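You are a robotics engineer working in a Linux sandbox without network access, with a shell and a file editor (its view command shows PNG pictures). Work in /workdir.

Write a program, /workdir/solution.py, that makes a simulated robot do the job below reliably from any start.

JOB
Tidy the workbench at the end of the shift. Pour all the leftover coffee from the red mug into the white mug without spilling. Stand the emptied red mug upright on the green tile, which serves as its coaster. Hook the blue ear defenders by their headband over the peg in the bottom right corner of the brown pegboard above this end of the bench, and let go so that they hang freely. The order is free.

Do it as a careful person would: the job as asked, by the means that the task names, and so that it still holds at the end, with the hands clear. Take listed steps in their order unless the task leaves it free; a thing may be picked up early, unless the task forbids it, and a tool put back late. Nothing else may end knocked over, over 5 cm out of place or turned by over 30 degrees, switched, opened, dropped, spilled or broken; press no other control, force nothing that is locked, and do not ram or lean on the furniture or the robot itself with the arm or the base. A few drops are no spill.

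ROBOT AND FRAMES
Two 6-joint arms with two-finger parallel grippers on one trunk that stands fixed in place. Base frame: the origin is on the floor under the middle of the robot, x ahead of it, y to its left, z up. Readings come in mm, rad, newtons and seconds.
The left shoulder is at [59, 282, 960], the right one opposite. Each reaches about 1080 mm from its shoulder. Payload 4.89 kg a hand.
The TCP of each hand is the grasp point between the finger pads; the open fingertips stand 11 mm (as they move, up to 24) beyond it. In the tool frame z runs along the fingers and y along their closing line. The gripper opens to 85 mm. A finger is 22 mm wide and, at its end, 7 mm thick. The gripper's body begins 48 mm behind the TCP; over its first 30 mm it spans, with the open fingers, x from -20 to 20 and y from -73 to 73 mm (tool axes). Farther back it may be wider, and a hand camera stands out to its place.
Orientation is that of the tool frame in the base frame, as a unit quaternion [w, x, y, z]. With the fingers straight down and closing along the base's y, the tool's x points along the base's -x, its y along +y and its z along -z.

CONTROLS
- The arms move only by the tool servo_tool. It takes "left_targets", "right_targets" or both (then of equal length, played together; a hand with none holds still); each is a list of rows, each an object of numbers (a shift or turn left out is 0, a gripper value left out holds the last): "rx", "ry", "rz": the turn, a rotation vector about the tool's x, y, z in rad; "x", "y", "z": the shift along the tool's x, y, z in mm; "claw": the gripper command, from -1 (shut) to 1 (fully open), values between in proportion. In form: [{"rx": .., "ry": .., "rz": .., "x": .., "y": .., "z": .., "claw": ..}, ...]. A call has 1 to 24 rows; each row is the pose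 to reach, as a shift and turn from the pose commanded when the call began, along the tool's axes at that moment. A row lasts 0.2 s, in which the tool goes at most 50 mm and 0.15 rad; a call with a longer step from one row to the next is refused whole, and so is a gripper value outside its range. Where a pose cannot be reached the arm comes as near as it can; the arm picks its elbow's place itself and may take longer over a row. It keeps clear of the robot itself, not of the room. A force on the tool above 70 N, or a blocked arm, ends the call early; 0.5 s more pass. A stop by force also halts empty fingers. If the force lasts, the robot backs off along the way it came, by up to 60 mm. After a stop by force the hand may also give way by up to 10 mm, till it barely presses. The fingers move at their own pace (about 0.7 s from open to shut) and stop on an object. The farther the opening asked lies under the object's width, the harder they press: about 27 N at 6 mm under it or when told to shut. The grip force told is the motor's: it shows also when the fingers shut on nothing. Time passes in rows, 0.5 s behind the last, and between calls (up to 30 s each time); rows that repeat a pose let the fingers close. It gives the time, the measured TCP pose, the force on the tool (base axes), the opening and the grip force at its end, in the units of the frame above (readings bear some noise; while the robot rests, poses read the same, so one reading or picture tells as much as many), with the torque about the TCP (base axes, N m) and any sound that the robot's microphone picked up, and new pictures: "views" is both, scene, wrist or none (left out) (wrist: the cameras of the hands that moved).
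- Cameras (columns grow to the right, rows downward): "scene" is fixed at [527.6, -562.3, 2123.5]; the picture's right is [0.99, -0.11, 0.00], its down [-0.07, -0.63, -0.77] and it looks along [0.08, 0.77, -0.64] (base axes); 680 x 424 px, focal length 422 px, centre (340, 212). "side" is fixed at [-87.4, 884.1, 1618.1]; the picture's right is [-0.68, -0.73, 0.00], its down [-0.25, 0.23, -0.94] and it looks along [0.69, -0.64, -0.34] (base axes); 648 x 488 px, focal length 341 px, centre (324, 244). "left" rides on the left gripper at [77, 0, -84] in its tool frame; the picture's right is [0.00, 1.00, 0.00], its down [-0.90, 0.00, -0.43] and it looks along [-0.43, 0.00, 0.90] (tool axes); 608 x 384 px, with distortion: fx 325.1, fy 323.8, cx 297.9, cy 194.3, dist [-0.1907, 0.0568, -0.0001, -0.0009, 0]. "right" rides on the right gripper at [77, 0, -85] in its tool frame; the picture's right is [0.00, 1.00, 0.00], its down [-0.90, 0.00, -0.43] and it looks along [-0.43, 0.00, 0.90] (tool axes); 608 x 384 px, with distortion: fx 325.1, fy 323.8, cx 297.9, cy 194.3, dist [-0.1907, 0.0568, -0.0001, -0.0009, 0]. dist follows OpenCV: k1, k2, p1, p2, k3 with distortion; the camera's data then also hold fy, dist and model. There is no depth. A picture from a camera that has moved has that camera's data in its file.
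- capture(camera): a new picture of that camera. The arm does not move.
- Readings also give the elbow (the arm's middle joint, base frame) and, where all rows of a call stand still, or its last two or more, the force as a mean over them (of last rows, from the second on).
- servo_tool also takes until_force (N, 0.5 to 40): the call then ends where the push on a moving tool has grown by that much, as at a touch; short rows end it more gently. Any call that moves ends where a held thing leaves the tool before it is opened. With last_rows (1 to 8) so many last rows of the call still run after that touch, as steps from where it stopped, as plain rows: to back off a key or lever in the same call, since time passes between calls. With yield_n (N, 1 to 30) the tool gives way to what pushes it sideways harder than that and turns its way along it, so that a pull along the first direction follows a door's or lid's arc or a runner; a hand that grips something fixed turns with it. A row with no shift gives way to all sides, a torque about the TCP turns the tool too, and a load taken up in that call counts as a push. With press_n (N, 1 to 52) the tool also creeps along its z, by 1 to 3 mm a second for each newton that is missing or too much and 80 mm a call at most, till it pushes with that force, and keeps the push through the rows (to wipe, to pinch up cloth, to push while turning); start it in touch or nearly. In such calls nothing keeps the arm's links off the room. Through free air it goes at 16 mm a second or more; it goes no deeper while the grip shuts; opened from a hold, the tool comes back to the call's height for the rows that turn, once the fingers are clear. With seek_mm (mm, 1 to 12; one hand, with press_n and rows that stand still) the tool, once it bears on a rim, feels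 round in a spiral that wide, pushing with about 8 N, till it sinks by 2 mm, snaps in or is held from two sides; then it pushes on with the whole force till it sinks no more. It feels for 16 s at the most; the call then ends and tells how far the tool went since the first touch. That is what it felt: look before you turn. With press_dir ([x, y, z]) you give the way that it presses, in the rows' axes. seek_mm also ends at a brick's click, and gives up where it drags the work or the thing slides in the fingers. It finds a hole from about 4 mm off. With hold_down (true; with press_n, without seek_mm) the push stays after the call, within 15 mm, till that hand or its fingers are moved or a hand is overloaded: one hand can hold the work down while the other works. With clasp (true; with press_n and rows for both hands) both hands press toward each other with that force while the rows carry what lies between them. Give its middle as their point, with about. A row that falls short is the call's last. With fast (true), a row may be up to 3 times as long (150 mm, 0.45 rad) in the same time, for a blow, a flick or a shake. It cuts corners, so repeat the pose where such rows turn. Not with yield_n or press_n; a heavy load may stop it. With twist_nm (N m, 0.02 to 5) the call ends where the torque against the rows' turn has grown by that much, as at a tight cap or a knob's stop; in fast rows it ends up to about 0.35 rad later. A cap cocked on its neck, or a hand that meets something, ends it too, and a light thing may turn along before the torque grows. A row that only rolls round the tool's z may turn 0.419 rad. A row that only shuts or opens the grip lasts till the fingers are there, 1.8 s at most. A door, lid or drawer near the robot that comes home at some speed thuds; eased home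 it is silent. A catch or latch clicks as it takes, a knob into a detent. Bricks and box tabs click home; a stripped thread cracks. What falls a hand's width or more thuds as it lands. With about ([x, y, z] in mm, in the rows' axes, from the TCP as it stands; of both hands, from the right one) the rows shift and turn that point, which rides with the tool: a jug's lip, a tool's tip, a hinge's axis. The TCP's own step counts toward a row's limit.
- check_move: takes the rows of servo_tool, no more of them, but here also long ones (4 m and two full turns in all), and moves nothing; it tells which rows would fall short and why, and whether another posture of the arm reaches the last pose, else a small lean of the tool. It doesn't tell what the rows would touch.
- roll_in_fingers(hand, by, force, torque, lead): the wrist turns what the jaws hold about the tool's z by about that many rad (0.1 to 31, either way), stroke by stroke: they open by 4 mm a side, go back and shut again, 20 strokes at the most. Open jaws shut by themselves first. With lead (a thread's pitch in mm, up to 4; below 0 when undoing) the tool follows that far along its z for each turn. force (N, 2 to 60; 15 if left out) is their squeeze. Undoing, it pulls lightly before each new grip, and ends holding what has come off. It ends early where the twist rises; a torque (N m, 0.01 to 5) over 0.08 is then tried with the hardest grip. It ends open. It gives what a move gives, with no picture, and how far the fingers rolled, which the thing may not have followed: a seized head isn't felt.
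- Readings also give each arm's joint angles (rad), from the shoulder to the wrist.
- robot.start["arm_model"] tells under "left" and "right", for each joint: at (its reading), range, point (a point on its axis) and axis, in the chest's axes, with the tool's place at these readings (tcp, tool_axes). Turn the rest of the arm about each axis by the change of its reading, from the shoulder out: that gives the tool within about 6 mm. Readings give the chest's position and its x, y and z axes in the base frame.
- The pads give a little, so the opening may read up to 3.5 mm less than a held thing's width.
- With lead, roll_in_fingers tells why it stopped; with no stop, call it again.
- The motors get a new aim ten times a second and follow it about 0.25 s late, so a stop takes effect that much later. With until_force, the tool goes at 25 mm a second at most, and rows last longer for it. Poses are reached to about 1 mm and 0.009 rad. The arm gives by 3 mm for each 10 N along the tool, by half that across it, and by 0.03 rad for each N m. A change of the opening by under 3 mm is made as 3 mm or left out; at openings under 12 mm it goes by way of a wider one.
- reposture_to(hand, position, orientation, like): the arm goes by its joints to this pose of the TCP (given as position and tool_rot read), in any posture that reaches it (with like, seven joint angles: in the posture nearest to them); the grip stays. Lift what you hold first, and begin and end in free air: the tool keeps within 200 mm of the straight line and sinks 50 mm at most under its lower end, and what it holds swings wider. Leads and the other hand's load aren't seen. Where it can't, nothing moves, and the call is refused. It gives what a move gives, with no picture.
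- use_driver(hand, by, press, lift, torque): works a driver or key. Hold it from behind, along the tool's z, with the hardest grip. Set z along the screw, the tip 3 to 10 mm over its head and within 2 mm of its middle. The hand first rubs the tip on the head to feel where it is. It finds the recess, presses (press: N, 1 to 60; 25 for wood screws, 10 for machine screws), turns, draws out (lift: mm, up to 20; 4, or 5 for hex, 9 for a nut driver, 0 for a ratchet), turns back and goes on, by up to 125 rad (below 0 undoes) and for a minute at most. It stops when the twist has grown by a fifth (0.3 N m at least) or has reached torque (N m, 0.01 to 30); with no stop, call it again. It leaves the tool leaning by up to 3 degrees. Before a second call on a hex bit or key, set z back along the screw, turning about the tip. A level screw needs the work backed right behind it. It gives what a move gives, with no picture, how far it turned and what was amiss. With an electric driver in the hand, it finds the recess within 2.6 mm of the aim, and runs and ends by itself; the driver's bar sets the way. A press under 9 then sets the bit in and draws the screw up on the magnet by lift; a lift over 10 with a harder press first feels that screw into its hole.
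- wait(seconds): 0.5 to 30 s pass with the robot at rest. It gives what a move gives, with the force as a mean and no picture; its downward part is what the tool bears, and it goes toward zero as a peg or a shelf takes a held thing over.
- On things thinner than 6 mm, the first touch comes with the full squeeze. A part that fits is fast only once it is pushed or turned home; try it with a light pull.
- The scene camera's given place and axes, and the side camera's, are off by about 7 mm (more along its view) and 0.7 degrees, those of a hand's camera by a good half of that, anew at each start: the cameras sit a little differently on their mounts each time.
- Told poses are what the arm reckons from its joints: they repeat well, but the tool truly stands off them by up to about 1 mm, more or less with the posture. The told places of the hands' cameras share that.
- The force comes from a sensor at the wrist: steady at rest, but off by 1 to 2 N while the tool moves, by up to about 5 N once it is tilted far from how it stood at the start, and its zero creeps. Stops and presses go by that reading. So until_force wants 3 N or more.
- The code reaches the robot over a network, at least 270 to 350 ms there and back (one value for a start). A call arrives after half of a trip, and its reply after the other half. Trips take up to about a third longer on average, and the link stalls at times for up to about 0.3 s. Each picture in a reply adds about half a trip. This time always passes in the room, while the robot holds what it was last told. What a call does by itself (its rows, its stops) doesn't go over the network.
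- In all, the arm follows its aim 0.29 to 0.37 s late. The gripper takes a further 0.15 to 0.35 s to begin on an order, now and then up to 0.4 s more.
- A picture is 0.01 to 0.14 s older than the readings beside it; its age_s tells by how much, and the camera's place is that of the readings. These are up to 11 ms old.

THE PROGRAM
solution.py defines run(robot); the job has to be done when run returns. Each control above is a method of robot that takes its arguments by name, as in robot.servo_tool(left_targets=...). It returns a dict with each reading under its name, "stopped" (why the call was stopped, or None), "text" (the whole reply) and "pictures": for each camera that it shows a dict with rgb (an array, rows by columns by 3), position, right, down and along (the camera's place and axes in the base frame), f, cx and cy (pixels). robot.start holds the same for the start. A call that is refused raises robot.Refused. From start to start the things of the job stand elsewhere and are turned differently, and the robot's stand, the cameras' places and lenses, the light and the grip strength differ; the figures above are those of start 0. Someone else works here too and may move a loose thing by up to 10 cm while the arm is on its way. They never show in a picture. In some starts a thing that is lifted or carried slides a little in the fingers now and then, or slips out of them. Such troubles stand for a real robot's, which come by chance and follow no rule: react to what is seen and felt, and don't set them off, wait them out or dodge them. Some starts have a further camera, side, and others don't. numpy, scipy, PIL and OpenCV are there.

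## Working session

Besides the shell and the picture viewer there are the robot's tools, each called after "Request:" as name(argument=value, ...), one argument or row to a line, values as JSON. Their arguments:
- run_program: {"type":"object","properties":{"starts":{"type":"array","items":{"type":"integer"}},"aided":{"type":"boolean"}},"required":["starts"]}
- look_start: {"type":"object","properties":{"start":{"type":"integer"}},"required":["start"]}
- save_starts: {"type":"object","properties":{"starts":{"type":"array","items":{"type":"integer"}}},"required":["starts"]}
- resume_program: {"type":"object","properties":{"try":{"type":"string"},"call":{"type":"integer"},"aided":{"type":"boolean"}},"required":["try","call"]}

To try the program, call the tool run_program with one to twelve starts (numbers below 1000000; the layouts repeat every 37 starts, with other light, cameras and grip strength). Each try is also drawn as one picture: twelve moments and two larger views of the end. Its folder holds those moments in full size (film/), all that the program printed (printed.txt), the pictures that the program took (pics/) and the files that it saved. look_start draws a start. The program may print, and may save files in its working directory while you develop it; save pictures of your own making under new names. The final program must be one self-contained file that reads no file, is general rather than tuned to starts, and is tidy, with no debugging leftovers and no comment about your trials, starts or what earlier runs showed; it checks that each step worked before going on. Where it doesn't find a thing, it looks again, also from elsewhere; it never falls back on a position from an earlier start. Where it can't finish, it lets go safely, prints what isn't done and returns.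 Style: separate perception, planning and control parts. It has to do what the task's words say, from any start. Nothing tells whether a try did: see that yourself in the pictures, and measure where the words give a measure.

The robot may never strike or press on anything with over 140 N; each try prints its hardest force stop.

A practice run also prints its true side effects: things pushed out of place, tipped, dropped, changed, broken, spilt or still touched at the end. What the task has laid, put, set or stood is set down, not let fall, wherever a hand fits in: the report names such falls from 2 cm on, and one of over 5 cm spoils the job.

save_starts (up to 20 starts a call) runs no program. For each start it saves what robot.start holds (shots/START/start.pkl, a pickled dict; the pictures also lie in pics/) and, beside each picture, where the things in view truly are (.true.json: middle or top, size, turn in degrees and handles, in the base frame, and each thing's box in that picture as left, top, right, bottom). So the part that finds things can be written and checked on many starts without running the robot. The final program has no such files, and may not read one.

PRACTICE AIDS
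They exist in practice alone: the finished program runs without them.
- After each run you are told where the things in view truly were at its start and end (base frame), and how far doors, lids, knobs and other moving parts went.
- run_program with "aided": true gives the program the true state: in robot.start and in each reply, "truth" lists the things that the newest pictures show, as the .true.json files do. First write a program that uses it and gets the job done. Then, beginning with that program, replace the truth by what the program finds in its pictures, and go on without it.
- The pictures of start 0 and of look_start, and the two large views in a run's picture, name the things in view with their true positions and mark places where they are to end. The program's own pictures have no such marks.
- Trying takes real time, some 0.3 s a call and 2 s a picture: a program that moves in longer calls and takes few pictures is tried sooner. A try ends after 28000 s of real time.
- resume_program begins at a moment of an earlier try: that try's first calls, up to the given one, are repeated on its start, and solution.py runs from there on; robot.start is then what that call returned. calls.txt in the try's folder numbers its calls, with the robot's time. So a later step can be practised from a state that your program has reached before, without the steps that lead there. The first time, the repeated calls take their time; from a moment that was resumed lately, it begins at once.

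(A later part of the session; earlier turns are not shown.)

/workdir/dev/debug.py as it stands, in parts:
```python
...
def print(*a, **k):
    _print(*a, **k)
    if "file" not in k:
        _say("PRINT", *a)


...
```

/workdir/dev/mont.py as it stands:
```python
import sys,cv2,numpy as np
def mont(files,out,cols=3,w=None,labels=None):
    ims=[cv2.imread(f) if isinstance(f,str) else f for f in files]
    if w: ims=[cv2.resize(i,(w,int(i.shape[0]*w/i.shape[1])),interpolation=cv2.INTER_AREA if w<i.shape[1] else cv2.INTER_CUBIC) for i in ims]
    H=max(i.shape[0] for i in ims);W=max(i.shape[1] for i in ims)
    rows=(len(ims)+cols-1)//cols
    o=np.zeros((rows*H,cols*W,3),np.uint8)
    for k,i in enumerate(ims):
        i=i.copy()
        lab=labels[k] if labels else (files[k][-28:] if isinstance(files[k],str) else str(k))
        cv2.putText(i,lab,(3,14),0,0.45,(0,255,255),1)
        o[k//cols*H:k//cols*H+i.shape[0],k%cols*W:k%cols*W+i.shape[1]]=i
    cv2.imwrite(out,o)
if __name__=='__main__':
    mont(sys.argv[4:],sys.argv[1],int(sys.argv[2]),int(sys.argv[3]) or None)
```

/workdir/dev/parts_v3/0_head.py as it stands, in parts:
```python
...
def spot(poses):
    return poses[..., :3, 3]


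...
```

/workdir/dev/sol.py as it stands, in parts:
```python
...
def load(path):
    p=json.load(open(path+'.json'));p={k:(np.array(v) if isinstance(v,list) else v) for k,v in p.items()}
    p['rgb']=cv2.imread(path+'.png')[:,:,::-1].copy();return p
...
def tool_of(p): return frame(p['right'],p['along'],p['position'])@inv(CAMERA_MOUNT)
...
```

Request:
run_program(
  starts=[107,108,109,110,111,112,113,114,115,116,117,118],
)

```text
start 107: the program ran to its end; ended at 234 s after 114 calls; force stops 0; side effects: none; picture: runs/047_start107/film.png
truly, at the start (base frame, mm): mug middle [550.0, 202.0, 907.0], turned 4.0 degrees; mug middle [754.0, 263.0, 907.0], turned 96.0 degrees; subway tile middle [842.0, 112.0, 864.0], turned -167.0 degrees; ear defenders middle [413.0, 409.0, 901.0], turned -167.0 degrees; bottom right south pegboard hook top [995.0, 382.0, 1602.0], turned -90.0 degrees; dust mask middle [691.0, -413.0, 1228.0], turned -94.0 degrees; safety goggles middle [884.0, -447.0, 1233.0], turned -84.0 degrees; dust mask middle [737.0, -189.0, 862.0], turned -80.0 degrees
truly, at the end (base frame, mm): mug middle [858.0, 106.0, 915.0], turned -18.0 degrees; mug middle [754.0, 263.0, 907.0], turned 96.0 degrees; subway tile middle [842.0, 112.0, 864.0], turned -167.0 degrees; ear defenders middle [982.0, 385.0, 1518.0], turned -90.0 degrees; bottom right south pegboard hook top [995.0, 382.0, 1602.0], turned -90.0 degrees; edge banding roll middle [908.0, 300.0, 871.0], turned -90.0 degrees; dust mask middle [691.0, -413.0, 1228.0], turned -94.0 degrees; dust mask middle [737.0, -189.0, 862.0], turned -80.0 degrees
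truly, parts that move: edge iron switch slides from 0 (shut) to 12 (open) mm: 0 at the start, 0 to 0 on the way, 0 at the end
All done.

start 108: the program ran to its end; ended at 283 s after 132 calls; force stops 0; side effects: none; picture: runs/047_start108/film.png
truly, at the start (base frame, mm): mug middle [397.0, 119.0, 907.0], turned 87.0 degrees; mug middle [701.0, 147.0, 907.0], turned -164.0 degrees; subway tile middle [930.0, 108.0, 864.0], turned -33.0 degrees; ear defenders middle [428.0, 393.0, 901.0], turned 112.0 degrees; bottom right south pegboard hook top [995.0, 382.0, 1602.0], turned -90.0 degrees; dust mask middle [691.0, -413.0, 1228.0], turned -94.0 degrees; safety goggles middle [884.0, -447.0, 1233.0], turned -84.0 degrees; dust mask middle [737.0, -189.0, 862.0], turned -80.0 degrees
truly, at the end (base frame, mm): mug middle [944.0, 95.0, 915.0], turned -38.0 degrees; mug middle [701.0, 147.0, 907.0], turned -164.0 degrees; subway tile middle [930.0, 108.0, 864.0], turned -34.0 degrees; ear defenders middle [982.0, 385.0, 1518.0], turned -90.0 degrees; bottom right south pegboard hook top [995.0, 382.0, 1602.0], turned -90.0 degrees; edge banding roll middle [934.0, 300.0, 871.0], turned -90.0 degrees; dust mask middle [691.0, -413.0, 1228.0], turned -94.0 degrees; dust mask middle [737.0, -189.0, 862.0], turned -80.0 degrees; edge iron plug middle [962.0, 550.0, 1030.0], turned -90.0 degrees; safety goggles middle [923.0, -233.0, 868.0], turned -95.0 degrees
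truly, parts that move: edge iron switch slides from 0 (shut) to 12 (open) mm: 0 at the start, 0 to 0 on the way, 0 at the end
All done.

start 109: the program ran to its end; ended at 274 s after 136 calls; force stops 0; side effects: none; picture: runs/047_start109/film.png
truly, at the start (base frame, mm): mug middle [488.0, 104.0, 907.0], turned -132.0 degrees; mug middle [750.0, 312.0, 907.0], turned 113.0 degrees; subway tile middle [709.0, 137.0, 864.0], turned -76.0 degrees; ear defenders middle [403.0, 258.0, 901.0], turned -87.0 degrees; bottom right south pegboard hook top [995.0, 382.0, 1602.0], turned -90.0 degrees; dust mask middle [691.0, -413.0, 1228.0], turned -94.0 degrees; safety goggles middle [884.0, -447.0, 1233.0], turned -84.0 degrees; dust mask middle [737.0, -189.0, 862.0], turned -80.0 degrees
truly, at the end (base frame, mm): mug middle [728.0, 132.0, 915.0], turned -20.0 degrees; mug middle [750.0, 312.0, 907.0], turned 113.0 degrees; subway tile middle [709.0, 137.0, 864.0], turned -77.0 degrees; ear defenders middle [983.0, 385.0, 1518.0], turned -90.0 degrees; bottom right south pegboard hook top [995.0, 382.0, 1602.0], turned -90.0 degrees; dust mask middle [691.0, -413.0, 1228.0], turned -94.0 degrees; edge banding roll middle [896.0, 300.0, 871.0], turned -90.0 degrees; dust mask middle [737.0, -189.0, 862.0], turned -80.0 degrees
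truly, parts that move: edge iron switch slides from 0 (shut) to 12 (open) mm: 0 at the start, 0 to 0 on the way, 0 at the end
All done.

start 110: the program ran to its end; ended at 238 s after 119 calls; force stops 0; side effects: none; picture: runs/047_start110/film.png
truly, at the start (base frame, mm): mug middle [437.0, 177.0, 907.0], turned -92.0 degrees; mug middle [677.0, 261.0, 907.0], turned -174.0 degrees; subway tile middle [786.0, 96.0, 864.0], turned -17.0 degrees; ear defenders middle [425.0, 409.0, 901.0], turned -63.0 degrees; bottom right south pegboard hook top [995.0, 332.0, 1602.0], turned -90.0 degrees; dust mask middle [691.0, -463.0, 1228.0], turned -94.0 degrees; safety goggles middle [884.0, -497.0, 1233.0], turned -84.0 degrees; dust mask middle [737.0, -239.0, 862.0], turned -80.0 degrees
truly, at the end (base frame, mm): mug middle [797.0, 80.0, 915.0], turned -63.0 degrees; mug middle [677.0, 261.0, 907.0], turned -174.0 degrees; subway tile middle [786.0, 96.0, 864.0], turned -17.0 degrees; ear defenders middle [982.0, 333.0, 1518.0], turned -90.0 degrees; bottom right south pegboard hook top [995.0, 332.0, 1602.0], turned -90.0 degrees; edge banding roll middle [843.0, 250.0, 871.0], turned -90.0 degrees; dust mask middle [691.0, -463.0, 1228.0], turned -94.0 degrees; dust mask middle [737.0, -239.0, 862.0], turned -80.0 degrees
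truly, parts that move: edge iron switch slides from 0 (shut) to 12 (open) mm: 0 at the start, 0 to 0 on the way, 0 at the end
All done.

start 111: the program ran to its end; ended at 228 s after 114 calls; force stops 0; side effects: none; picture: runs/047_start111/film.png
truly, at the start (base frame, mm): mug middle [601.0, 136.0, 907.0], turned -105.0 degrees; mug middle [758.0, 300.0, 907.0], turned 0.0 degrees; subway tile middle [881.0, 111.0, 864.0], turned 106.0 degrees; ear defenders middle [412.0, 444.0, 901.0], turned 164.0 degrees; bottom right south pegboard hook top [995.0, 382.0, 1602.0], turned -90.0 degrees; dust mask middle [691.0, -413.0, 1228.0], turned -94.0 degrees; safety goggles middle [884.0, -447.0, 1233.0], turned -84.0 degrees; dust mask middle [737.0, -189.0, 862.0], turned -80.0 degrees
truly, at the end (base frame, mm): mug middle [886.0, 93.0, 915.0], turned -81.0 degrees; mug middle [758.0, 300.0, 907.0], turned 0.0 degrees; subway tile middle [881.0, 111.0, 864.0], turned 106.0 degrees; ear defenders middle [982.0, 385.0, 1518.0], turned -88.0 degrees; bottom right south pegboard hook top [995.0, 382.0, 1602.0], turned -90.0 degrees; edge banding roll middle [920.0, 300.0, 871.0], turned -90.0 degrees; dust mask middle [691.0, -413.0, 1228.0], turned -94.0 degrees; dust mask middle [737.0, -189.0, 862.0], turned -80.0 degrees; edge iron plug middle [962.0, 550.0, 1030.0], turned -90.0 degrees
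truly, parts that move: edge iron switch slides from 0 (shut) to 12 (open) mm: 0 at the start, 0 to 0 on the way, 0 at the end
All done.

start 112: the program ran to its end; ended at 273 s after 128 calls; force stops 0; side effects: none; picture: runs/047_start112/film.png
truly, at the start (base frame, mm): mug middle [522.0, 50.0, 907.0], turned -155.0 degrees; mug middle [690.0, 313.0, 907.0], turned -95.0 degrees; subway tile middle [790.0, 84.0, 864.0], turned 66.0 degrees; ear defenders middle [473.0, 410.0, 901.0], turned 175.0 degrees; bottom right south pegboard hook top [995.0, 332.0, 1602.0], turned -90.0 degrees; dust mask middle [691.0, -463.0, 1228.0], turned -94.0 degrees; safety goggles middle [884.0, -497.0, 1233.0], turned -84.0 degrees; dust mask middle [737.0, -239.0, 862.0], turned -80.0 degrees
truly, at the end (base frame, mm): mug middle [807.0, 78.0, 915.0], turned -28.0 degrees; mug middle [690.0, 313.0, 907.0], turned -95.0 degrees; subway tile middle [790.0, 84.0, 864.0], turned 66.0 degrees; ear defenders middle [982.0, 332.0, 1518.0], turned -90.0 degrees; bottom right south pegboard hook top [995.0, 332.0, 1602.0], turned -90.0 degrees; edge banding roll middle [853.0, 250.0, 871.0], turned -90.0 degrees; dust mask middle [691.0, -463.0, 1228.0], turned -94.0 degrees; dust mask middle [737.0, -239.0, 862.0], turned -80.0 degrees
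truly, parts that move: edge iron switch slides from 0 (shut) to 12 (open) mm: 0 at the start, 0 to 0 on the way, 0 at the end
All done.

start 113: the program ran to its end; ended at 310 s after 148 calls; force stops 0; side effects: none; picture: runs/047_start113/film.png
truly, at the start (base frame, mm): mug middle [420.0, 118.0, 907.0], turned 100.0 degrees; mug middle [504.0, 343.0, 907.0], turned 68.0 degrees; subway tile middle [724.0, 146.0, 864.0], turned 106.0 degrees; ear defenders middle [426.0, 535.0, 901.0], turned 51.0 degrees; bottom right south pegboard hook top [995.0, 382.0, 1602.0], turned -90.0 degrees; dust mask middle [691.0, -413.0, 1228.0], turned -94.0 degrees; safety goggles middle [884.0, -447.0, 1233.0], turned -84.0 degrees; dust mask middle [737.0, -189.0, 862.0], turned -80.0 degrees
truly, at the end (base frame, mm): mug middle [736.0, 138.0, 915.0], turned -39.0 degrees; mug middle [504.0, 343.0, 907.0], turned 68.0 degrees; subway tile middle [724.0, 146.0, 864.0], turned 106.0 degrees; ear defenders middle [982.0, 383.0, 1518.0], turned -92.0 degrees; bottom right south pegboard hook top [995.0, 382.0, 1602.0], turned -90.0 degrees; edge banding roll middle [900.0, 300.0, 871.0], turned -90.0 degrees; dust mask middle [691.0, -413.0, 1228.0], turned -94.0 degrees; dust mask middle [737.0, -189.0, 862.0], turned -80.0 degrees
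truly, parts that move: edge iron switch slides from 0 (shut) to 12 (open) mm: 0 at the start, 0 to 0 on the way, 0 at the end
Trying again: the red mug slid in the fingers.
All done.

start 114: the program ran to its end; ended at 269 s after 128 calls; force stops 0; side effects: none; picture: runs/047_start114/film.png
truly, at the start (base frame, mm): mug middle [617.0, 102.0, 907.0], turned 117.0 degrees; mug middle [798.0, 252.0, 907.0], turned -78.0 degrees; subway tile middle [878.0, 98.0, 864.0], turned -22.0 degrees; ear defenders middle [584.0, 261.0, 901.0], turned -99.0 degrees; bottom right south pegboard hook top [995.0, 332.0, 1602.0], turned -90.0 degrees; dust mask middle [691.0, -463.0, 1228.0], turned -94.0 degrees; safety goggles middle [884.0, -497.0, 1233.0], turned -84.0 degrees; dust mask middle [737.0, -239.0, 862.0], turned -80.0 degrees
truly, at the end (base frame, mm): mug middle [894.0, 89.0, 915.0], turned -28.0 degrees; mug middle [798.0, 252.0, 907.0], turned -78.0 degrees; subway tile middle [878.0, 98.0, 864.0], turned -22.0 degrees; ear defenders middle [982.0, 334.0, 1518.0], turned -90.0 degrees; bottom right south pegboard hook top [995.0, 332.0, 1602.0], turned -90.0 degrees; edge banding roll middle [931.0, 250.0, 871.0], turned -90.0 degrees; dust mask middle [691.0, -463.0, 1228.0], turned -94.0 degrees; edge iron plug middle [962.0, 500.0, 1030.0], turned -90.0 degrees; dust mask middle [737.0, -239.0, 862.0], turned -80.0 degrees
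truly, parts that move: edge iron switch slides from 0 (shut) to 12 (open) mm: 0 at the start, 0 to 0 on the way, 0 at the end
All done.

start 115: the program ran to its end; ended at 244 s after 117 calls; force stops 0; side effects: none; picture: runs/047_start115/film.png
truly, at the start (base frame, mm): mug middle [565.0, 131.0, 907.0], turned -60.0 degrees; mug middle [634.0, 283.0, 907.0], turned 143.0 degrees; subway tile middle [879.0, 74.0, 864.0], turned -2.0 degrees; ear defenders middle [428.0, 356.0, 901.0], turned 81.0 degrees; bottom right south pegboard hook top [995.0, 332.0, 1602.0], turned -90.0 degrees; dust mask middle [691.0, -463.0, 1228.0], turned -94.0 degrees; safety goggles middle [884.0, -497.0, 1233.0], turned -84.0 degrees; dust mask middle [737.0, -239.0, 862.0], turned -80.0 degrees
truly, at the end (base frame, mm): mug middle [887.0, 57.0, 915.0], turned -57.0 degrees; mug middle [634.0, 283.0, 907.0], turned 143.0 degrees; subway tile middle [879.0, 74.0, 864.0], turned -2.0 degrees; ear defenders middle [982.0, 334.0, 1518.0], turned -90.0 degrees; bottom right south pegboard hook top [995.0, 332.0, 1602.0], turned -90.0 degrees; edge banding roll middle [893.0, 250.0, 871.0], turned -90.0 degrees; dust mask middle [691.0, -463.0, 1228.0], turned -94.0 degrees; dust mask middle [737.0, -239.0, 862.0], turned -80.0 degrees; edge iron plug middle [962.0, 500.0, 1030.0], turned -90.0 degrees
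truly, parts that move: edge iron switch slides from 0 (shut) to 12 (open) mm: 0 at the start, 0 to 0 on the way, 0 at the end
All done.

start 116: the program ran to its end; ended at 303 s after 147 calls; force stops 0; side effects: none; picture: runs/047_start116/film.png
truly, at the start (base frame, mm): mug middle [360.0, -184.0, 907.0], turned 120.0 degrees; mug middle [560.0, -358.0, 907.0], turned -63.0 degrees; subway tile middle [480.0, -439.0, 864.0], turned -45.0 degrees; ear defenders middle [545.0, -37.0, 901.0], turned -8.0 degrees; bottom right south pegboard hook top [938.0, -469.0, 1602.0], turned -135.0 degrees; edge banding roll middle [699.0, -432.0, 871.0], turned -135.0 degrees
truly, at the end (base frame, mm): mug middle [493.0, -451.0, 915.0], turned -38.0 degrees; mug middle [560.0, -358.0, 907.0], turned -63.0 degrees; subway tile middle [480.0, -439.0, 864.0], turned -45.0 degrees; ear defenders middle [930.0, -459.0, 1518.0], turned -135.0 degrees; bottom right south pegboard hook top [938.0, -469.0, 1602.0], turned -135.0 degrees; dust mask middle [352.0, -691.0, 862.0], turned -125.0 degrees; edge banding roll middle [699.0, -432.0, 871.0], turned -135.0 degrees
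Trying again: the headband did not come to bear on the peg.
All done.

start 117: the program ran to its end; ended at 275 s after 129 calls; force stops 0; side effects: none; picture: runs/047_start117/film.png
truly, at the start (base frame, mm): mug middle [590.0, 250.0, 907.0], turned 167.0 degrees; mug middle [753.0, 319.0, 907.0], turned -81.0 degrees; subway tile middle [939.0, 166.0, 864.0], turned -99.0 degrees; ear defenders middle [410.0, 481.0, 901.0], turned 46.0 degrees; bottom right south pegboard hook top [995.0, 432.0, 1602.0], turned -90.0 degrees; dust mask middle [691.0, -363.0, 1228.0], turned -94.0 degrees; safety goggles middle [884.0, -397.0, 1233.0], turned -84.0 degrees
truly, at the end (base frame, mm): mug middle [957.0, 167.0, 915.0], turned -7.0 degrees; mug middle [753.0, 319.0, 907.0], turned -81.0 degrees; subway tile middle [939.0, 166.0, 864.0], turned -99.0 degrees; ear defenders middle [983.0, 435.0, 1518.0], turned -90.0 degrees; bottom right south pegboard hook top [995.0, 432.0, 1602.0], turned -90.0 degrees; edge banding roll middle [918.0, 350.0, 871.0], turned -90.0 degrees; dust mask middle [691.0, -363.0, 1228.0], turned -94.0 degrees; edge iron plug middle [962.0, 600.0, 1030.0], turned -90.0 degrees; dust mask middle [737.0, -139.0, 862.0], turned -80.0 degrees; safety goggles middle [923.0, -183.0, 868.0], turned -95.0 degrees
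truly, parts that move: edge iron switch slides from 0 (shut) to 12 (open) mm: 0 at the start, 0 to 0 on the way, 0 at the end
All done.

start 118: the program ran to its end; ended at 257 s after 127 calls; force stops 0; side effects: none; picture: runs/047_start118/film.png
truly, at the start (base frame, mm): mug middle [373.0, 181.0, 907.0], turned 68.0 degrees; mug middle [503.0, 193.0, 907.0], turned 85.0 degrees; subway tile middle [669.0, 97.0, 864.0], turned -148.0 degrees; ear defenders middle [408.0, 495.0, 901.0], turned 2.0 degrees; bottom right south pegboard hook top [995.0, 332.0, 1602.0], turned -90.0 degrees; dust mask middle [691.0, -463.0, 1228.0], turned -94.0 degrees; safety goggles middle [884.0, -497.0, 1233.0], turned -84.0 degrees; dust mask middle [737.0, -239.0, 862.0], turned -80.0 degrees
truly, at the end (base frame, mm): mug middle [689.0, 101.0, 915.0], turned 6.0 degrees; mug middle [503.0, 193.0, 907.0], turned 85.0 degrees; subway tile middle [669.0, 97.0, 864.0], turned -147.0 degrees; ear defenders middle [982.0, 333.0, 1518.0], turned -92.0 degrees; bottom right south pegboard hook top [995.0, 332.0, 1602.0], turned -90.0 degrees; edge banding roll middle [838.0, 250.0, 871.0], turned -90.0 degrees; dust mask middle [691.0, -463.0, 1228.0], turned -94.0 degrees
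truly, parts that move: edge iron switch slides from 0 (shut) to 12 (open) mm: 0 at the start, 0 to 0 on the way, 0 at the end
All done.
```

```bash
cd /workdir/dev; cat > endchk.py <<'EOF'
import cv2,glob,sys,numpy as np
from mont import mont
ims=[];lab=[]
for d in sorted(glob.glob(f'/workdir/runs/{int(sys.argv[1]):03d}_*')):
    s=d.split('start')[-1]
    f=sorted(glob.glob(d+'/pics/*.png'))[-1]
    a=np.clip(cv2.imread(f)[20:300,60:440]*1.4,0,255).astype(np.uint8)
    film=cv2.imread(d+'/film.png')[600:1000,0:640]
    b=cv2.resize(film[40:400,180:620],(342,280),interpolation=cv2.INTER_AREA)
    ims.append(np.hstack([a,b]));lab.append(s)
mont(ims,'/tmp/m2.png',3,w=600,labels=lab)
EOF
python endchk.py 47
```

```text
(no output)
```

View /tmp/m2.png

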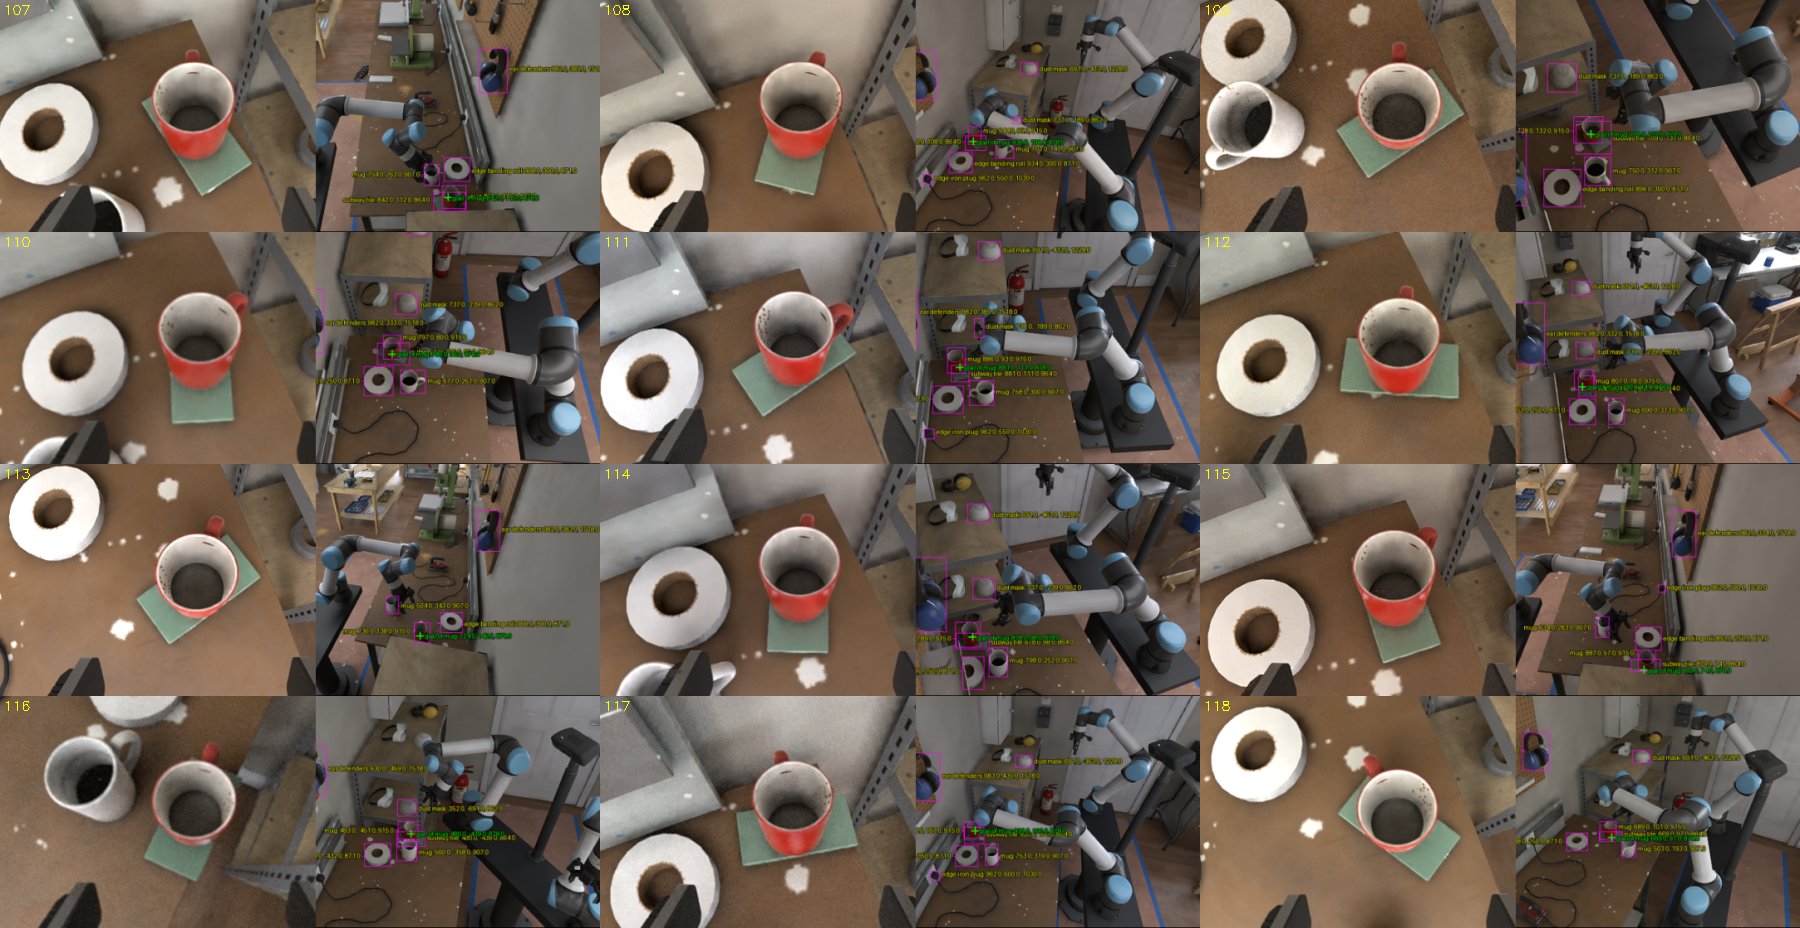

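Request:
run_program(
  starts=[119,120,121,122,123,124,125,126,127,128,129,130],
)

```text
start 119: the program ran to its end; ended at 246 s after 123 calls; force stops 0; side effects: none; picture: runs/048_start119/film.png
truly, at the start (base frame, mm): mug middle [431.0, -217.0, 907.0], turned -13.0 degrees; mug middle [659.0, -241.0, 907.0], turned -33.0 degrees; subway tile middle [554.0, -396.0, 864.0], turned -54.0 degrees; ear defenders middle [598.0, 2.0, 901.0], turned -148.0 degrees; bottom right south pegboard hook top [973.0, -433.0, 1602.0], turned -135.0 degrees; edge banding roll middle [754.0, -378.0, 871.0], turned -135.0 degrees
truly, at the end (base frame, mm): mug middle [565.0, -411.0, 915.0], turned -53.0 degrees; mug middle [659.0, -241.0, 907.0], turned -33.0 degrees; subway tile middle [554.0, -396.0, 864.0], turned -54.0 degrees; ear defenders middle [966.0, -423.0, 1518.0], turned -135.0 degrees; bottom right south pegboard hook top [973.0, -433.0, 1602.0], turned -135.0 degrees; edge banding roll middle [754.0, -378.0, 871.0], turned -135.0 degrees; dust mask middle [388.0, -655.0, 862.0], turned -125.0 degrees
All done.

start 120: the program ran to its end; ended at 289 s after 135 calls; force stops 0; side effects: none; picture: runs/048_start120/film.png
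truly, at the start (base frame, mm): mug middle [376.0, 222.0, 907.0], turned -178.0 degrees; mug middle [707.0, 268.0, 907.0], turned -5.0 degrees; subway tile middle [762.0, 127.0, 864.0], turned 148.0 degrees; ear defenders middle [553.0, 328.0, 901.0], turned -8.0 degrees; bottom right south pegboard hook top [995.0, 382.0, 1602.0], turned -90.0 degrees; dust mask middle [691.0, -413.0, 1228.0], turned -94.0 degrees; safety goggles middle [884.0, -447.0, 1233.0], turned -84.0 degrees; dust mask middle [737.0, -189.0, 862.0], turned -80.0 degrees
truly, at the end (base frame, mm): mug middle [779.0, 127.0, 915.0], turned -1.0 degrees; mug middle [707.0, 268.0, 907.0], turned -5.0 degrees; subway tile middle [762.0, 127.0, 864.0], turned 148.0 degrees; ear defenders middle [982.0, 385.0, 1518.0], turned -90.0 degrees; bottom right south pegboard hook top [995.0, 382.0, 1602.0], turned -90.0 degrees; edge banding roll middle [852.0, 300.0, 871.0], turned -90.0 degrees; dust mask middle [691.0, -413.0, 1228.0], turned -94.0 degrees; dust mask middle [737.0, -189.0, 862.0], turned -80.0 degrees
truly, parts that move: edge iron switch slides from 0 (shut) to 12 (open) mm: 0 at the start, 0 to 0 on the way, 0 at the end
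All done.

start 121: the program ran to its end; ended at 307 s after 145 calls; force stops 0; side effects: none; picture: runs/048_start121/film.png
truly, at the start (base frame, mm): mug middle [588.0, 139.0, 907.0], turned 81.0 degrees; mug middle [718.0, 327.0, 907.0], turned 5.0 degrees; subway tile middle [772.0, 88.0, 864.0], turned 87.0 degrees; ear defenders middle [419.0, 360.0, 901.0], turned 154.0 degrees; bottom right south pegboard hook top [995.0, 332.0, 1602.0], turned -90.0 degrees; dust mask middle [691.0, -463.0, 1228.0], turned -94.0 degrees; safety goggles middle [884.0, -497.0, 1233.0], turned -84.0 degrees; dust mask middle [737.0, -239.0, 862.0], turned -80.0 degrees
truly, at the end (base frame, mm): mug middle [789.0, 79.0, 915.0], turned -26.0 degrees; mug middle [718.0, 327.0, 907.0], turned 5.0 degrees; subway tile middle [772.0, 88.0, 864.0], turned 87.0 degrees; ear defenders middle [982.0, 334.0, 1518.0], turned -89.0 degrees; bottom right south pegboard hook top [995.0, 332.0, 1602.0], turned -90.0 degrees; edge banding roll middle [882.0, 250.0, 871.0], turned -90.0 degrees; dust mask middle [691.0, -463.0, 1228.0], turned -94.0 degrees; dust mask middle [737.0, -239.0, 862.0], turned -80.0 degrees
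truly, parts that move: edge iron switch slides from 0 (shut) to 12 (open) mm: 0 at the start, 0 to 0 on the way, 0 at the end
Trying again: the left arm was stopped in row 10 (left hand): the held thing left the tool; the commanded pose is now the measured one.
All done.

start 122: the program ran to its end; ended at 370 s after 205 calls; force stops 0; side effects: mug red tipped; spilled 79 ml or g; mug red was dropped, not set down; something was spilt; picture: runs/048_start122/film.png
truly, at the start (base frame, mm): mug middle [537.0, 120.0, 907.0], turned -9.0 degrees; mug middle [717.0, 326.0, 907.0], turned -20.0 degrees; subway tile middle [933.0, 45.0, 864.0], turned 169.0 degrees; ear defenders middle [424.0, 332.0, 901.0], turned 155.0 degrees; bottom right south pegboard hook top [995.0, 332.0, 1602.0], turned -90.0 degrees; dust mask middle [691.0, -463.0, 1228.0], turned -94.0 degrees; safety goggles middle [884.0, -497.0, 1233.0], turned -84.0 degrees; dust mask middle [737.0, -239.0, 862.0], turned -80.0 degrees
truly, at the end (base frame, mm): mug middle [438.0, 307.0, 891.0], turned 79.0 degrees; mug middle [717.0, 326.0, 907.0], turned -20.0 degrees; subway tile middle [933.0, 45.0, 864.0], turned 169.0 degrees; ear defenders middle [982.0, 333.0, 1518.0], turned -91.0 degrees; bottom right south pegboard hook top [995.0, 332.0, 1602.0], turned -90.0 degrees; edge iron plug middle [962.0, 500.0, 1030.0], turned -90.0 degrees; dust mask middle [691.0, -463.0, 1228.0], turned -94.0 degrees; edge banding roll middle [885.0, 250.0, 871.0], turned -90.0 degrees; edge iron cord middle [752.0, 585.0, 872.0]
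truly, parts that move: edge iron switch slides from 0 (shut) to 12 (open) mm: 0 at the start, 0 to 0 on the way, 0 at the end
Trying again: the headband did not come to bear on the peg.
Trying again: the left arm was stopped in row 9 (left hand): the held thing left the tool; the commanded pose is now the measured one.
Trying again: not to be seen on the bench: red mug.
Trying again: not to be seen on the bench: red mug.
Trying again: not to be seen on the bench: red mug.
Trying again: not to be seen on the bench: red mug.
Trying again: not to be seen on the bench: red mug.
Giving up on this step: not to be seen on the bench: red mug.
Not done: pouring the coffee; standing the red mug on the tile.

start 123: the program ran to its end; ended at 234 s after 116 calls; force stops 0; side effects: none; picture: runs/048_start123/film.png
truly, at the start (base frame, mm): mug middle [419.0, 159.0, 907.0], turned 39.0 degrees; mug middle [592.0, 237.0, 907.0], turned 5.0 degrees; subway tile middle [721.0, 110.0, 864.0], turned 28.0 degrees; ear defenders middle [449.0, 425.0, 901.0], turned -9.0 degrees; bottom right south pegboard hook top [995.0, 382.0, 1602.0], turned -90.0 degrees; dust mask middle [691.0, -413.0, 1228.0], turned -94.0 degrees; safety goggles middle [884.0, -447.0, 1233.0], turned -84.0 degrees; dust mask middle [737.0, -189.0, 862.0], turned -80.0 degrees
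truly, at the end (base frame, mm): mug middle [735.0, 121.0, 915.0], turned 38.0 degrees; mug middle [592.0, 237.0, 907.0], turned 5.0 degrees; subway tile middle [721.0, 110.0, 864.0], turned 28.0 degrees; ear defenders middle [983.0, 385.0, 1518.0], turned -90.0 degrees; bottom right south pegboard hook top [995.0, 382.0, 1602.0], turned -90.0 degrees; edge banding roll middle [800.0, 262.0, 871.0], turned -90.0 degrees; dust mask middle [691.0, -413.0, 1228.0], turned -94.0 degrees; dust mask middle [737.0, -189.0, 862.0], turned -80.0 degrees
truly, parts that move: edge iron switch slides from 0 (shut) to 12 (open) mm: 0 at the start, 0 to 0 on the way, 0 at the end
All done.

start 124: the program ran to its end; ended at 242 s after 120 calls; force stops 0; side effects: none; picture: runs/048_start124/film.png
truly, at the start (base frame, mm): mug middle [471.0, 51.0, 907.0], turned -113.0 degrees; mug middle [769.0, 270.0, 907.0], turned -91.0 degrees; subway tile middle [766.0, 42.0, 864.0], turned -5.0 degrees; ear defenders middle [551.0, 249.0, 901.0], turned -68.0 degrees; bottom right south pegboard hook top [995.0, 332.0, 1602.0], turned -90.0 degrees; dust mask middle [691.0, -463.0, 1228.0], turned -94.0 degrees; safety goggles middle [884.0, -497.0, 1233.0], turned -84.0 degrees; dust mask middle [737.0, -239.0, 862.0], turned -80.0 degrees
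truly, at the end (base frame, mm): mug middle [768.0, 24.0, 915.0], turned -85.0 degrees; mug middle [769.0, 270.0, 907.0], turned -91.0 degrees; subway tile middle [766.0, 42.0, 864.0], turned -5.0 degrees; ear defenders middle [982.0, 333.0, 1518.0], turned -89.0 degrees; bottom right south pegboard hook top [995.0, 332.0, 1602.0], turned -90.0 degrees; edge banding roll middle [896.0, 250.0, 871.0], turned -90.0 degrees; dust mask middle [691.0, -463.0, 1228.0], turned -94.0 degrees; dust mask middle [737.0, -239.0, 862.0], turned -80.0 degrees
truly, parts that move: edge iron switch slides from 0 (shut) to 12 (open) mm: 0 at the start, 0 to 0 on the way, 0 at the end
All done.

start 125: the program ran to its end; ended at 276 s after 129 calls; force stops 0; side effects: none; picture: runs/048_start125/film.png
truly, at the start (base frame, mm): mug middle [541.0, 138.0, 907.0], turned 66.0 degrees; mug middle [660.0, 337.0, 907.0], turned 129.0 degrees; subway tile middle [769.0, 122.0, 864.0], turned -159.0 degrees; ear defenders middle [455.0, 381.0, 901.0], turned 176.0 degrees; bottom right south pegboard hook top [995.0, 382.0, 1602.0], turned -90.0 degrees; dust mask middle [691.0, -413.0, 1228.0], turned -94.0 degrees; safety goggles middle [884.0, -447.0, 1233.0], turned -84.0 degrees; dust mask middle [737.0, -189.0, 862.0], turned -80.0 degrees
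truly, at the end (base frame, mm): mug middle [789.0, 120.0, 915.0], turned -18.0 degrees; mug middle [660.0, 337.0, 907.0], turned 129.0 degrees; subway tile middle [769.0, 122.0, 864.0], turned -159.0 degrees; ear defenders middle [982.0, 383.0, 1518.0], turned -91.0 degrees; bottom right south pegboard hook top [995.0, 382.0, 1602.0], turned -90.0 degrees; edge banding roll middle [881.0, 300.0, 871.0], turned -90.0 degrees; dust mask middle [691.0, -413.0, 1228.0], turned -94.0 degrees; dust mask middle [737.0, -189.0, 862.0], turned -80.0 degrees
truly, parts that move: edge iron switch slides from 0 (shut) to 12 (open) mm: 0 at the start, 0 to 0 on the way, 0 at the end
All done.

start 126: the program ran to its end; ended at 279 s after 133 calls; force stops 0; side effects: none; picture: runs/048_start126/film.png
truly, at the start (base frame, mm): mug middle [420.0, 54.0, 907.0], turned -131.0 degrees; mug middle [602.0, 309.0, 907.0], turned 55.0 degrees; subway tile middle [566.0, 71.0, 864.0], turned 65.0 degrees; ear defenders middle [407.0, 290.0, 900.0], turned 90.0 degrees; bottom right south pegboard hook top [995.0, 332.0, 1602.0], turned -90.0 degrees; dust mask middle [691.0, -463.0, 1228.0], turned -94.0 degrees; safety goggles middle [884.0, -497.0, 1233.0], turned -84.0 degrees; dust mask middle [737.0, -239.0, 862.0], turned -80.0 degrees; edge banding roll middle [758.0, 250.0, 871.0], turned -90.0 degrees
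truly, at the end (base frame, mm): mug middle [578.0, 59.0, 915.0], turned -42.0 degrees; mug middle [602.0, 309.0, 907.0], turned 55.0 degrees; subway tile middle [566.0, 71.0, 864.0], turned 65.0 degrees; ear defenders middle [982.0, 334.0, 1518.0], turned -90.0 degrees; bottom right south pegboard hook top [995.0, 332.0, 1602.0], turned -90.0 degrees; dust mask middle [691.0, -463.0, 1228.0], turned -94.0 degrees; edge banding roll middle [758.0, 250.0, 871.0], turned -90.0 degrees
truly, parts that move: edge iron switch slides from 0 (shut) to 12 (open) mm: 0 at the start, 0 to 0 on the way, 0 at the end
All done.

start 127: the program ran to its end; ended at 271 s after 127 calls; force stops 0; side effects: none; picture: runs/048_start127/film.png
truly, at the start (base frame, mm): mug middle [487.0, 74.0, 907.0], turned -156.0 degrees; mug middle [771.0, 285.0, 907.0], turned -119.0 degrees; subway tile middle [795.0, 88.0, 864.0], turned -154.0 degrees; ear defenders middle [478.0, 274.0, 901.0], turned -109.0 degrees; bottom right south pegboard hook top [995.0, 332.0, 1602.0], turned -90.0 degrees; dust mask middle [691.0, -463.0, 1228.0], turned -94.0 degrees; safety goggles middle [884.0, -497.0, 1233.0], turned -84.0 degrees; dust mask middle [737.0, -239.0, 862.0], turned -80.0 degrees
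truly, at the end (base frame, mm): mug middle [815.0, 83.0, 915.0], turned -17.0 degrees; mug middle [771.0, 285.0, 907.0], turned -119.0 degrees; subway tile middle [795.0, 88.0, 864.0], turned -153.0 degrees; ear defenders middle [982.0, 334.0, 1518.0], turned -91.0 degrees; bottom right south pegboard hook top [995.0, 332.0, 1602.0], turned -90.0 degrees; edge banding roll middle [920.0, 250.0, 871.0], turned -90.0 degrees; dust mask middle [691.0, -463.0, 1228.0], turned -94.0 degrees; dust mask middle [737.0, -239.0, 862.0], turned -80.0 degrees
truly, parts that move: edge iron switch slides from 0 (shut) to 12 (open) mm: 0 at the start, 0 to 0 on the way, 0 at the end
All done.

start 128: the program ran to its end; ended at 289 s after 130 calls; force stops 0; side effects: none; picture: runs/048_start128/film.png
truly, at the start (base frame, mm): mug middle [610.0, 136.0, 907.0], turned -164.0 degrees; mug middle [745.0, 343.0, 907.0], turned 128.0 degrees; subway tile middle [926.0, 112.0, 864.0], turned 151.0 degrees; ear defenders middle [569.0, 340.0, 901.0], turned 90.0 degrees; bottom right south pegboard hook top [995.0, 382.0, 1602.0], turned -90.0 degrees; dust mask middle [691.0, -413.0, 1228.0], turned -94.0 degrees; safety goggles middle [884.0, -447.0, 1233.0], turned -84.0 degrees; dust mask middle [737.0, -189.0, 862.0], turned -80.0 degrees
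truly, at the end (base frame, mm): mug middle [942.0, 104.0, 915.0], turned -26.0 degrees; mug middle [745.0, 343.0, 907.0], turned 128.0 degrees; subway tile middle [926.0, 112.0, 864.0], turned 151.0 degrees; ear defenders middle [982.0, 384.0, 1518.0], turned -90.0 degrees; bottom right south pegboard hook top [995.0, 382.0, 1602.0], turned -90.0 degrees; edge banding roll middle [919.0, 300.0, 871.0], turned -90.0 degrees; dust mask middle [691.0, -413.0, 1228.0], turned -94.0 degrees; dust mask middle [737.0, -189.0, 862.0], turned -80.0 degrees; edge iron plug middle [962.0, 550.0, 1030.0], turned -90.0 degrees; safety goggles middle [923.0, -233.0, 868.0], turned -95.0 degrees
truly, parts that move: edge iron switch slides from 0 (shut) to 12 (open) mm: 0 at the start, 0 to 0 on the way, 0 at the end
All done.

start 129: the program ran to its end; ended at 277 s after 131 calls; force stops 0; side effects: none; picture: runs/048_start129/film.png
truly, at the start (base frame, mm): mug middle [433.0, 58.0, 907.0], turned -150.0 degrees; mug middle [706.0, 304.0, 907.0], turned 73.0 degrees; subway tile middle [914.0, 69.0, 864.0], turned 146.0 degrees; ear defenders middle [414.0, 288.0, 901.0], turned 46.0 degrees; bottom right south pegboard hook top [995.0, 332.0, 1602.0], turned -90.0 degrees; dust mask middle [691.0, -463.0, 1228.0], turned -94.0 degrees; safety goggles middle [884.0, -497.0, 1233.0], turned -84.0 degrees; dust mask middle [737.0, -239.0, 862.0], turned -80.0 degrees
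truly, at the end (base frame, mm): mug middle [931.0, 60.0, 915.0], turned -26.0 degrees; mug middle [706.0, 304.0, 907.0], turned 73.0 degrees; subway tile middle [914.0, 69.0, 864.0], turned 146.0 degrees; ear defenders middle [983.0, 333.0, 1518.0], turned -90.0 degrees; bottom right south pegboard hook top [995.0, 332.0, 1602.0], turned -90.0 degrees; edge banding roll middle [887.0, 250.0, 871.0], turned -90.0 degrees; dust mask middle [691.0, -463.0, 1228.0], turned -94.0 degrees; dust mask middle [737.0, -239.0, 862.0], turned -80.0 degrees; edge iron plug middle [962.0, 500.0, 1030.0], turned -90.0 degrees
truly, parts that move: edge iron switch slides from 0 (shut) to 12 (open) mm: 0 at the start, 0 to 0 on the way, 0 at the end
All done.

start 130: the program ran to its end; ended at 307 s after 154 calls; force stops 0; side effects: none; picture: runs/048_start130/film.png
truly, at the start (base frame, mm): mug middle [371.0, -272.0, 907.0], turned -145.0 degrees; mug middle [757.0, -273.0, 907.0], turned 137.0 degrees; subway tile middle [496.0, -367.0, 864.0], turned -64.0 degrees; ear defenders middle [582.0, -67.0, 901.0], turned -7.0 degrees; bottom right south pegboard hook top [973.0, -504.0, 1602.0], turned -135.0 degrees
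truly, at the end (base frame, mm): mug middle [505.0, -381.0, 915.0], turned -52.0 degrees; mug middle [757.0, -273.0, 907.0], turned 137.0 degrees; subway tile middle [496.0, -367.0, 864.0], turned -64.0 degrees; ear defenders middle [966.0, -495.0, 1518.0], turned -135.0 degrees; bottom right south pegboard hook top [973.0, -504.0, 1602.0], turned -135.0 degrees
Trying again: the right arm was stopped in row 9 (right hand): the held thing left the tool; the commanded pose is now the measured one.
All done.
```

```bash
cd /workdir/dev; python - <<'EOF'
import cv2,glob,json,numpy as np
from sol import *
for s in (121,122,130):
    d=f'/workdir/runs/048_start{s}'
    o=[]
    for f in sorted(glob.glob(d+'/pics/*.json')):
        if 'scene' in f or 'side' in f: continue
        p=json.load(open(f));t=tool_of({k:np.array(v) if isinstance(v,list) else v for k,v in p.items()})
        o.append(f"{f.split('/')[-1][:3]}:{spot(t)[2]:.0f}")
    print(s,' '.join(o))
EOF
```

```text
121 000:1230 000:1228 001:1230 002:1228 006:1553 009:1552 016:1552 020:1551 024:1255 028:1255 032:1115 037:1013 039:978 042:919 046:949 048:1036 057:1516 059:1517 063:1517 067:1482 071:1474 078:1114 081:1115 086:1028 089:988 091:923 108:1102 112:998 115:964 117:910 120:939 126:1101 131:998 133:964 136:910 139:940 141:1028 146:1034 149:1033 152:1018 154:1030 156:1042 159:1042 166:1036 170:971 173:929 179:1079
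122 000:1230 000:1229 001:1230 002:1228 006:1553 009:1551 016:1553 020:1553 024:1255 028:1255 032:1114 037:1012 039:978 044:1115 048:1013 051:978 053:919 058:949 060:1037 068:1517 070:1523 074:1524 078:1502 079:1502 085:1521 087:1522 091:1520 095:1483 098:1480 105:1114 108:1115 117:1102 121:998 124:964 126:910 129:940 132:1028 143:1115 146:1114 150:1254 153:1255 157:1254 160:1255 163:1115 167:1255 170:1254 173:1254 177:1254 180:1114 183:1254 186:1255 190:1255 193:1255 196:1114 200:1254 203:1254 206:1254 209:1254 213:1114 216:1255 219:1256 222:1254 226:1255 229:1114 232:1254 235:1255 238:1255 242:1254
130 000:1230 000:1228 001:1230 002:1228 005:1553 009:1552 013:1513 017:1511 023:1548 027:1497 031:1254 035:1253 039:1112 045:1011 048:976 050:918 054:948 057:1036 064:1514 066:1516 070:1516 074:1480 078:1469 085:1113 088:1114 093:1027 095:987 098:922 115:1099 119:997 121:963 124:908 127:938 134:1100 138:997 141:963 143:909 146:939 149:1027 153:1032 156:1032 159:1017 161:1027 163:1041 166:1041 174:1033 178:970 182:918 187:1100
```

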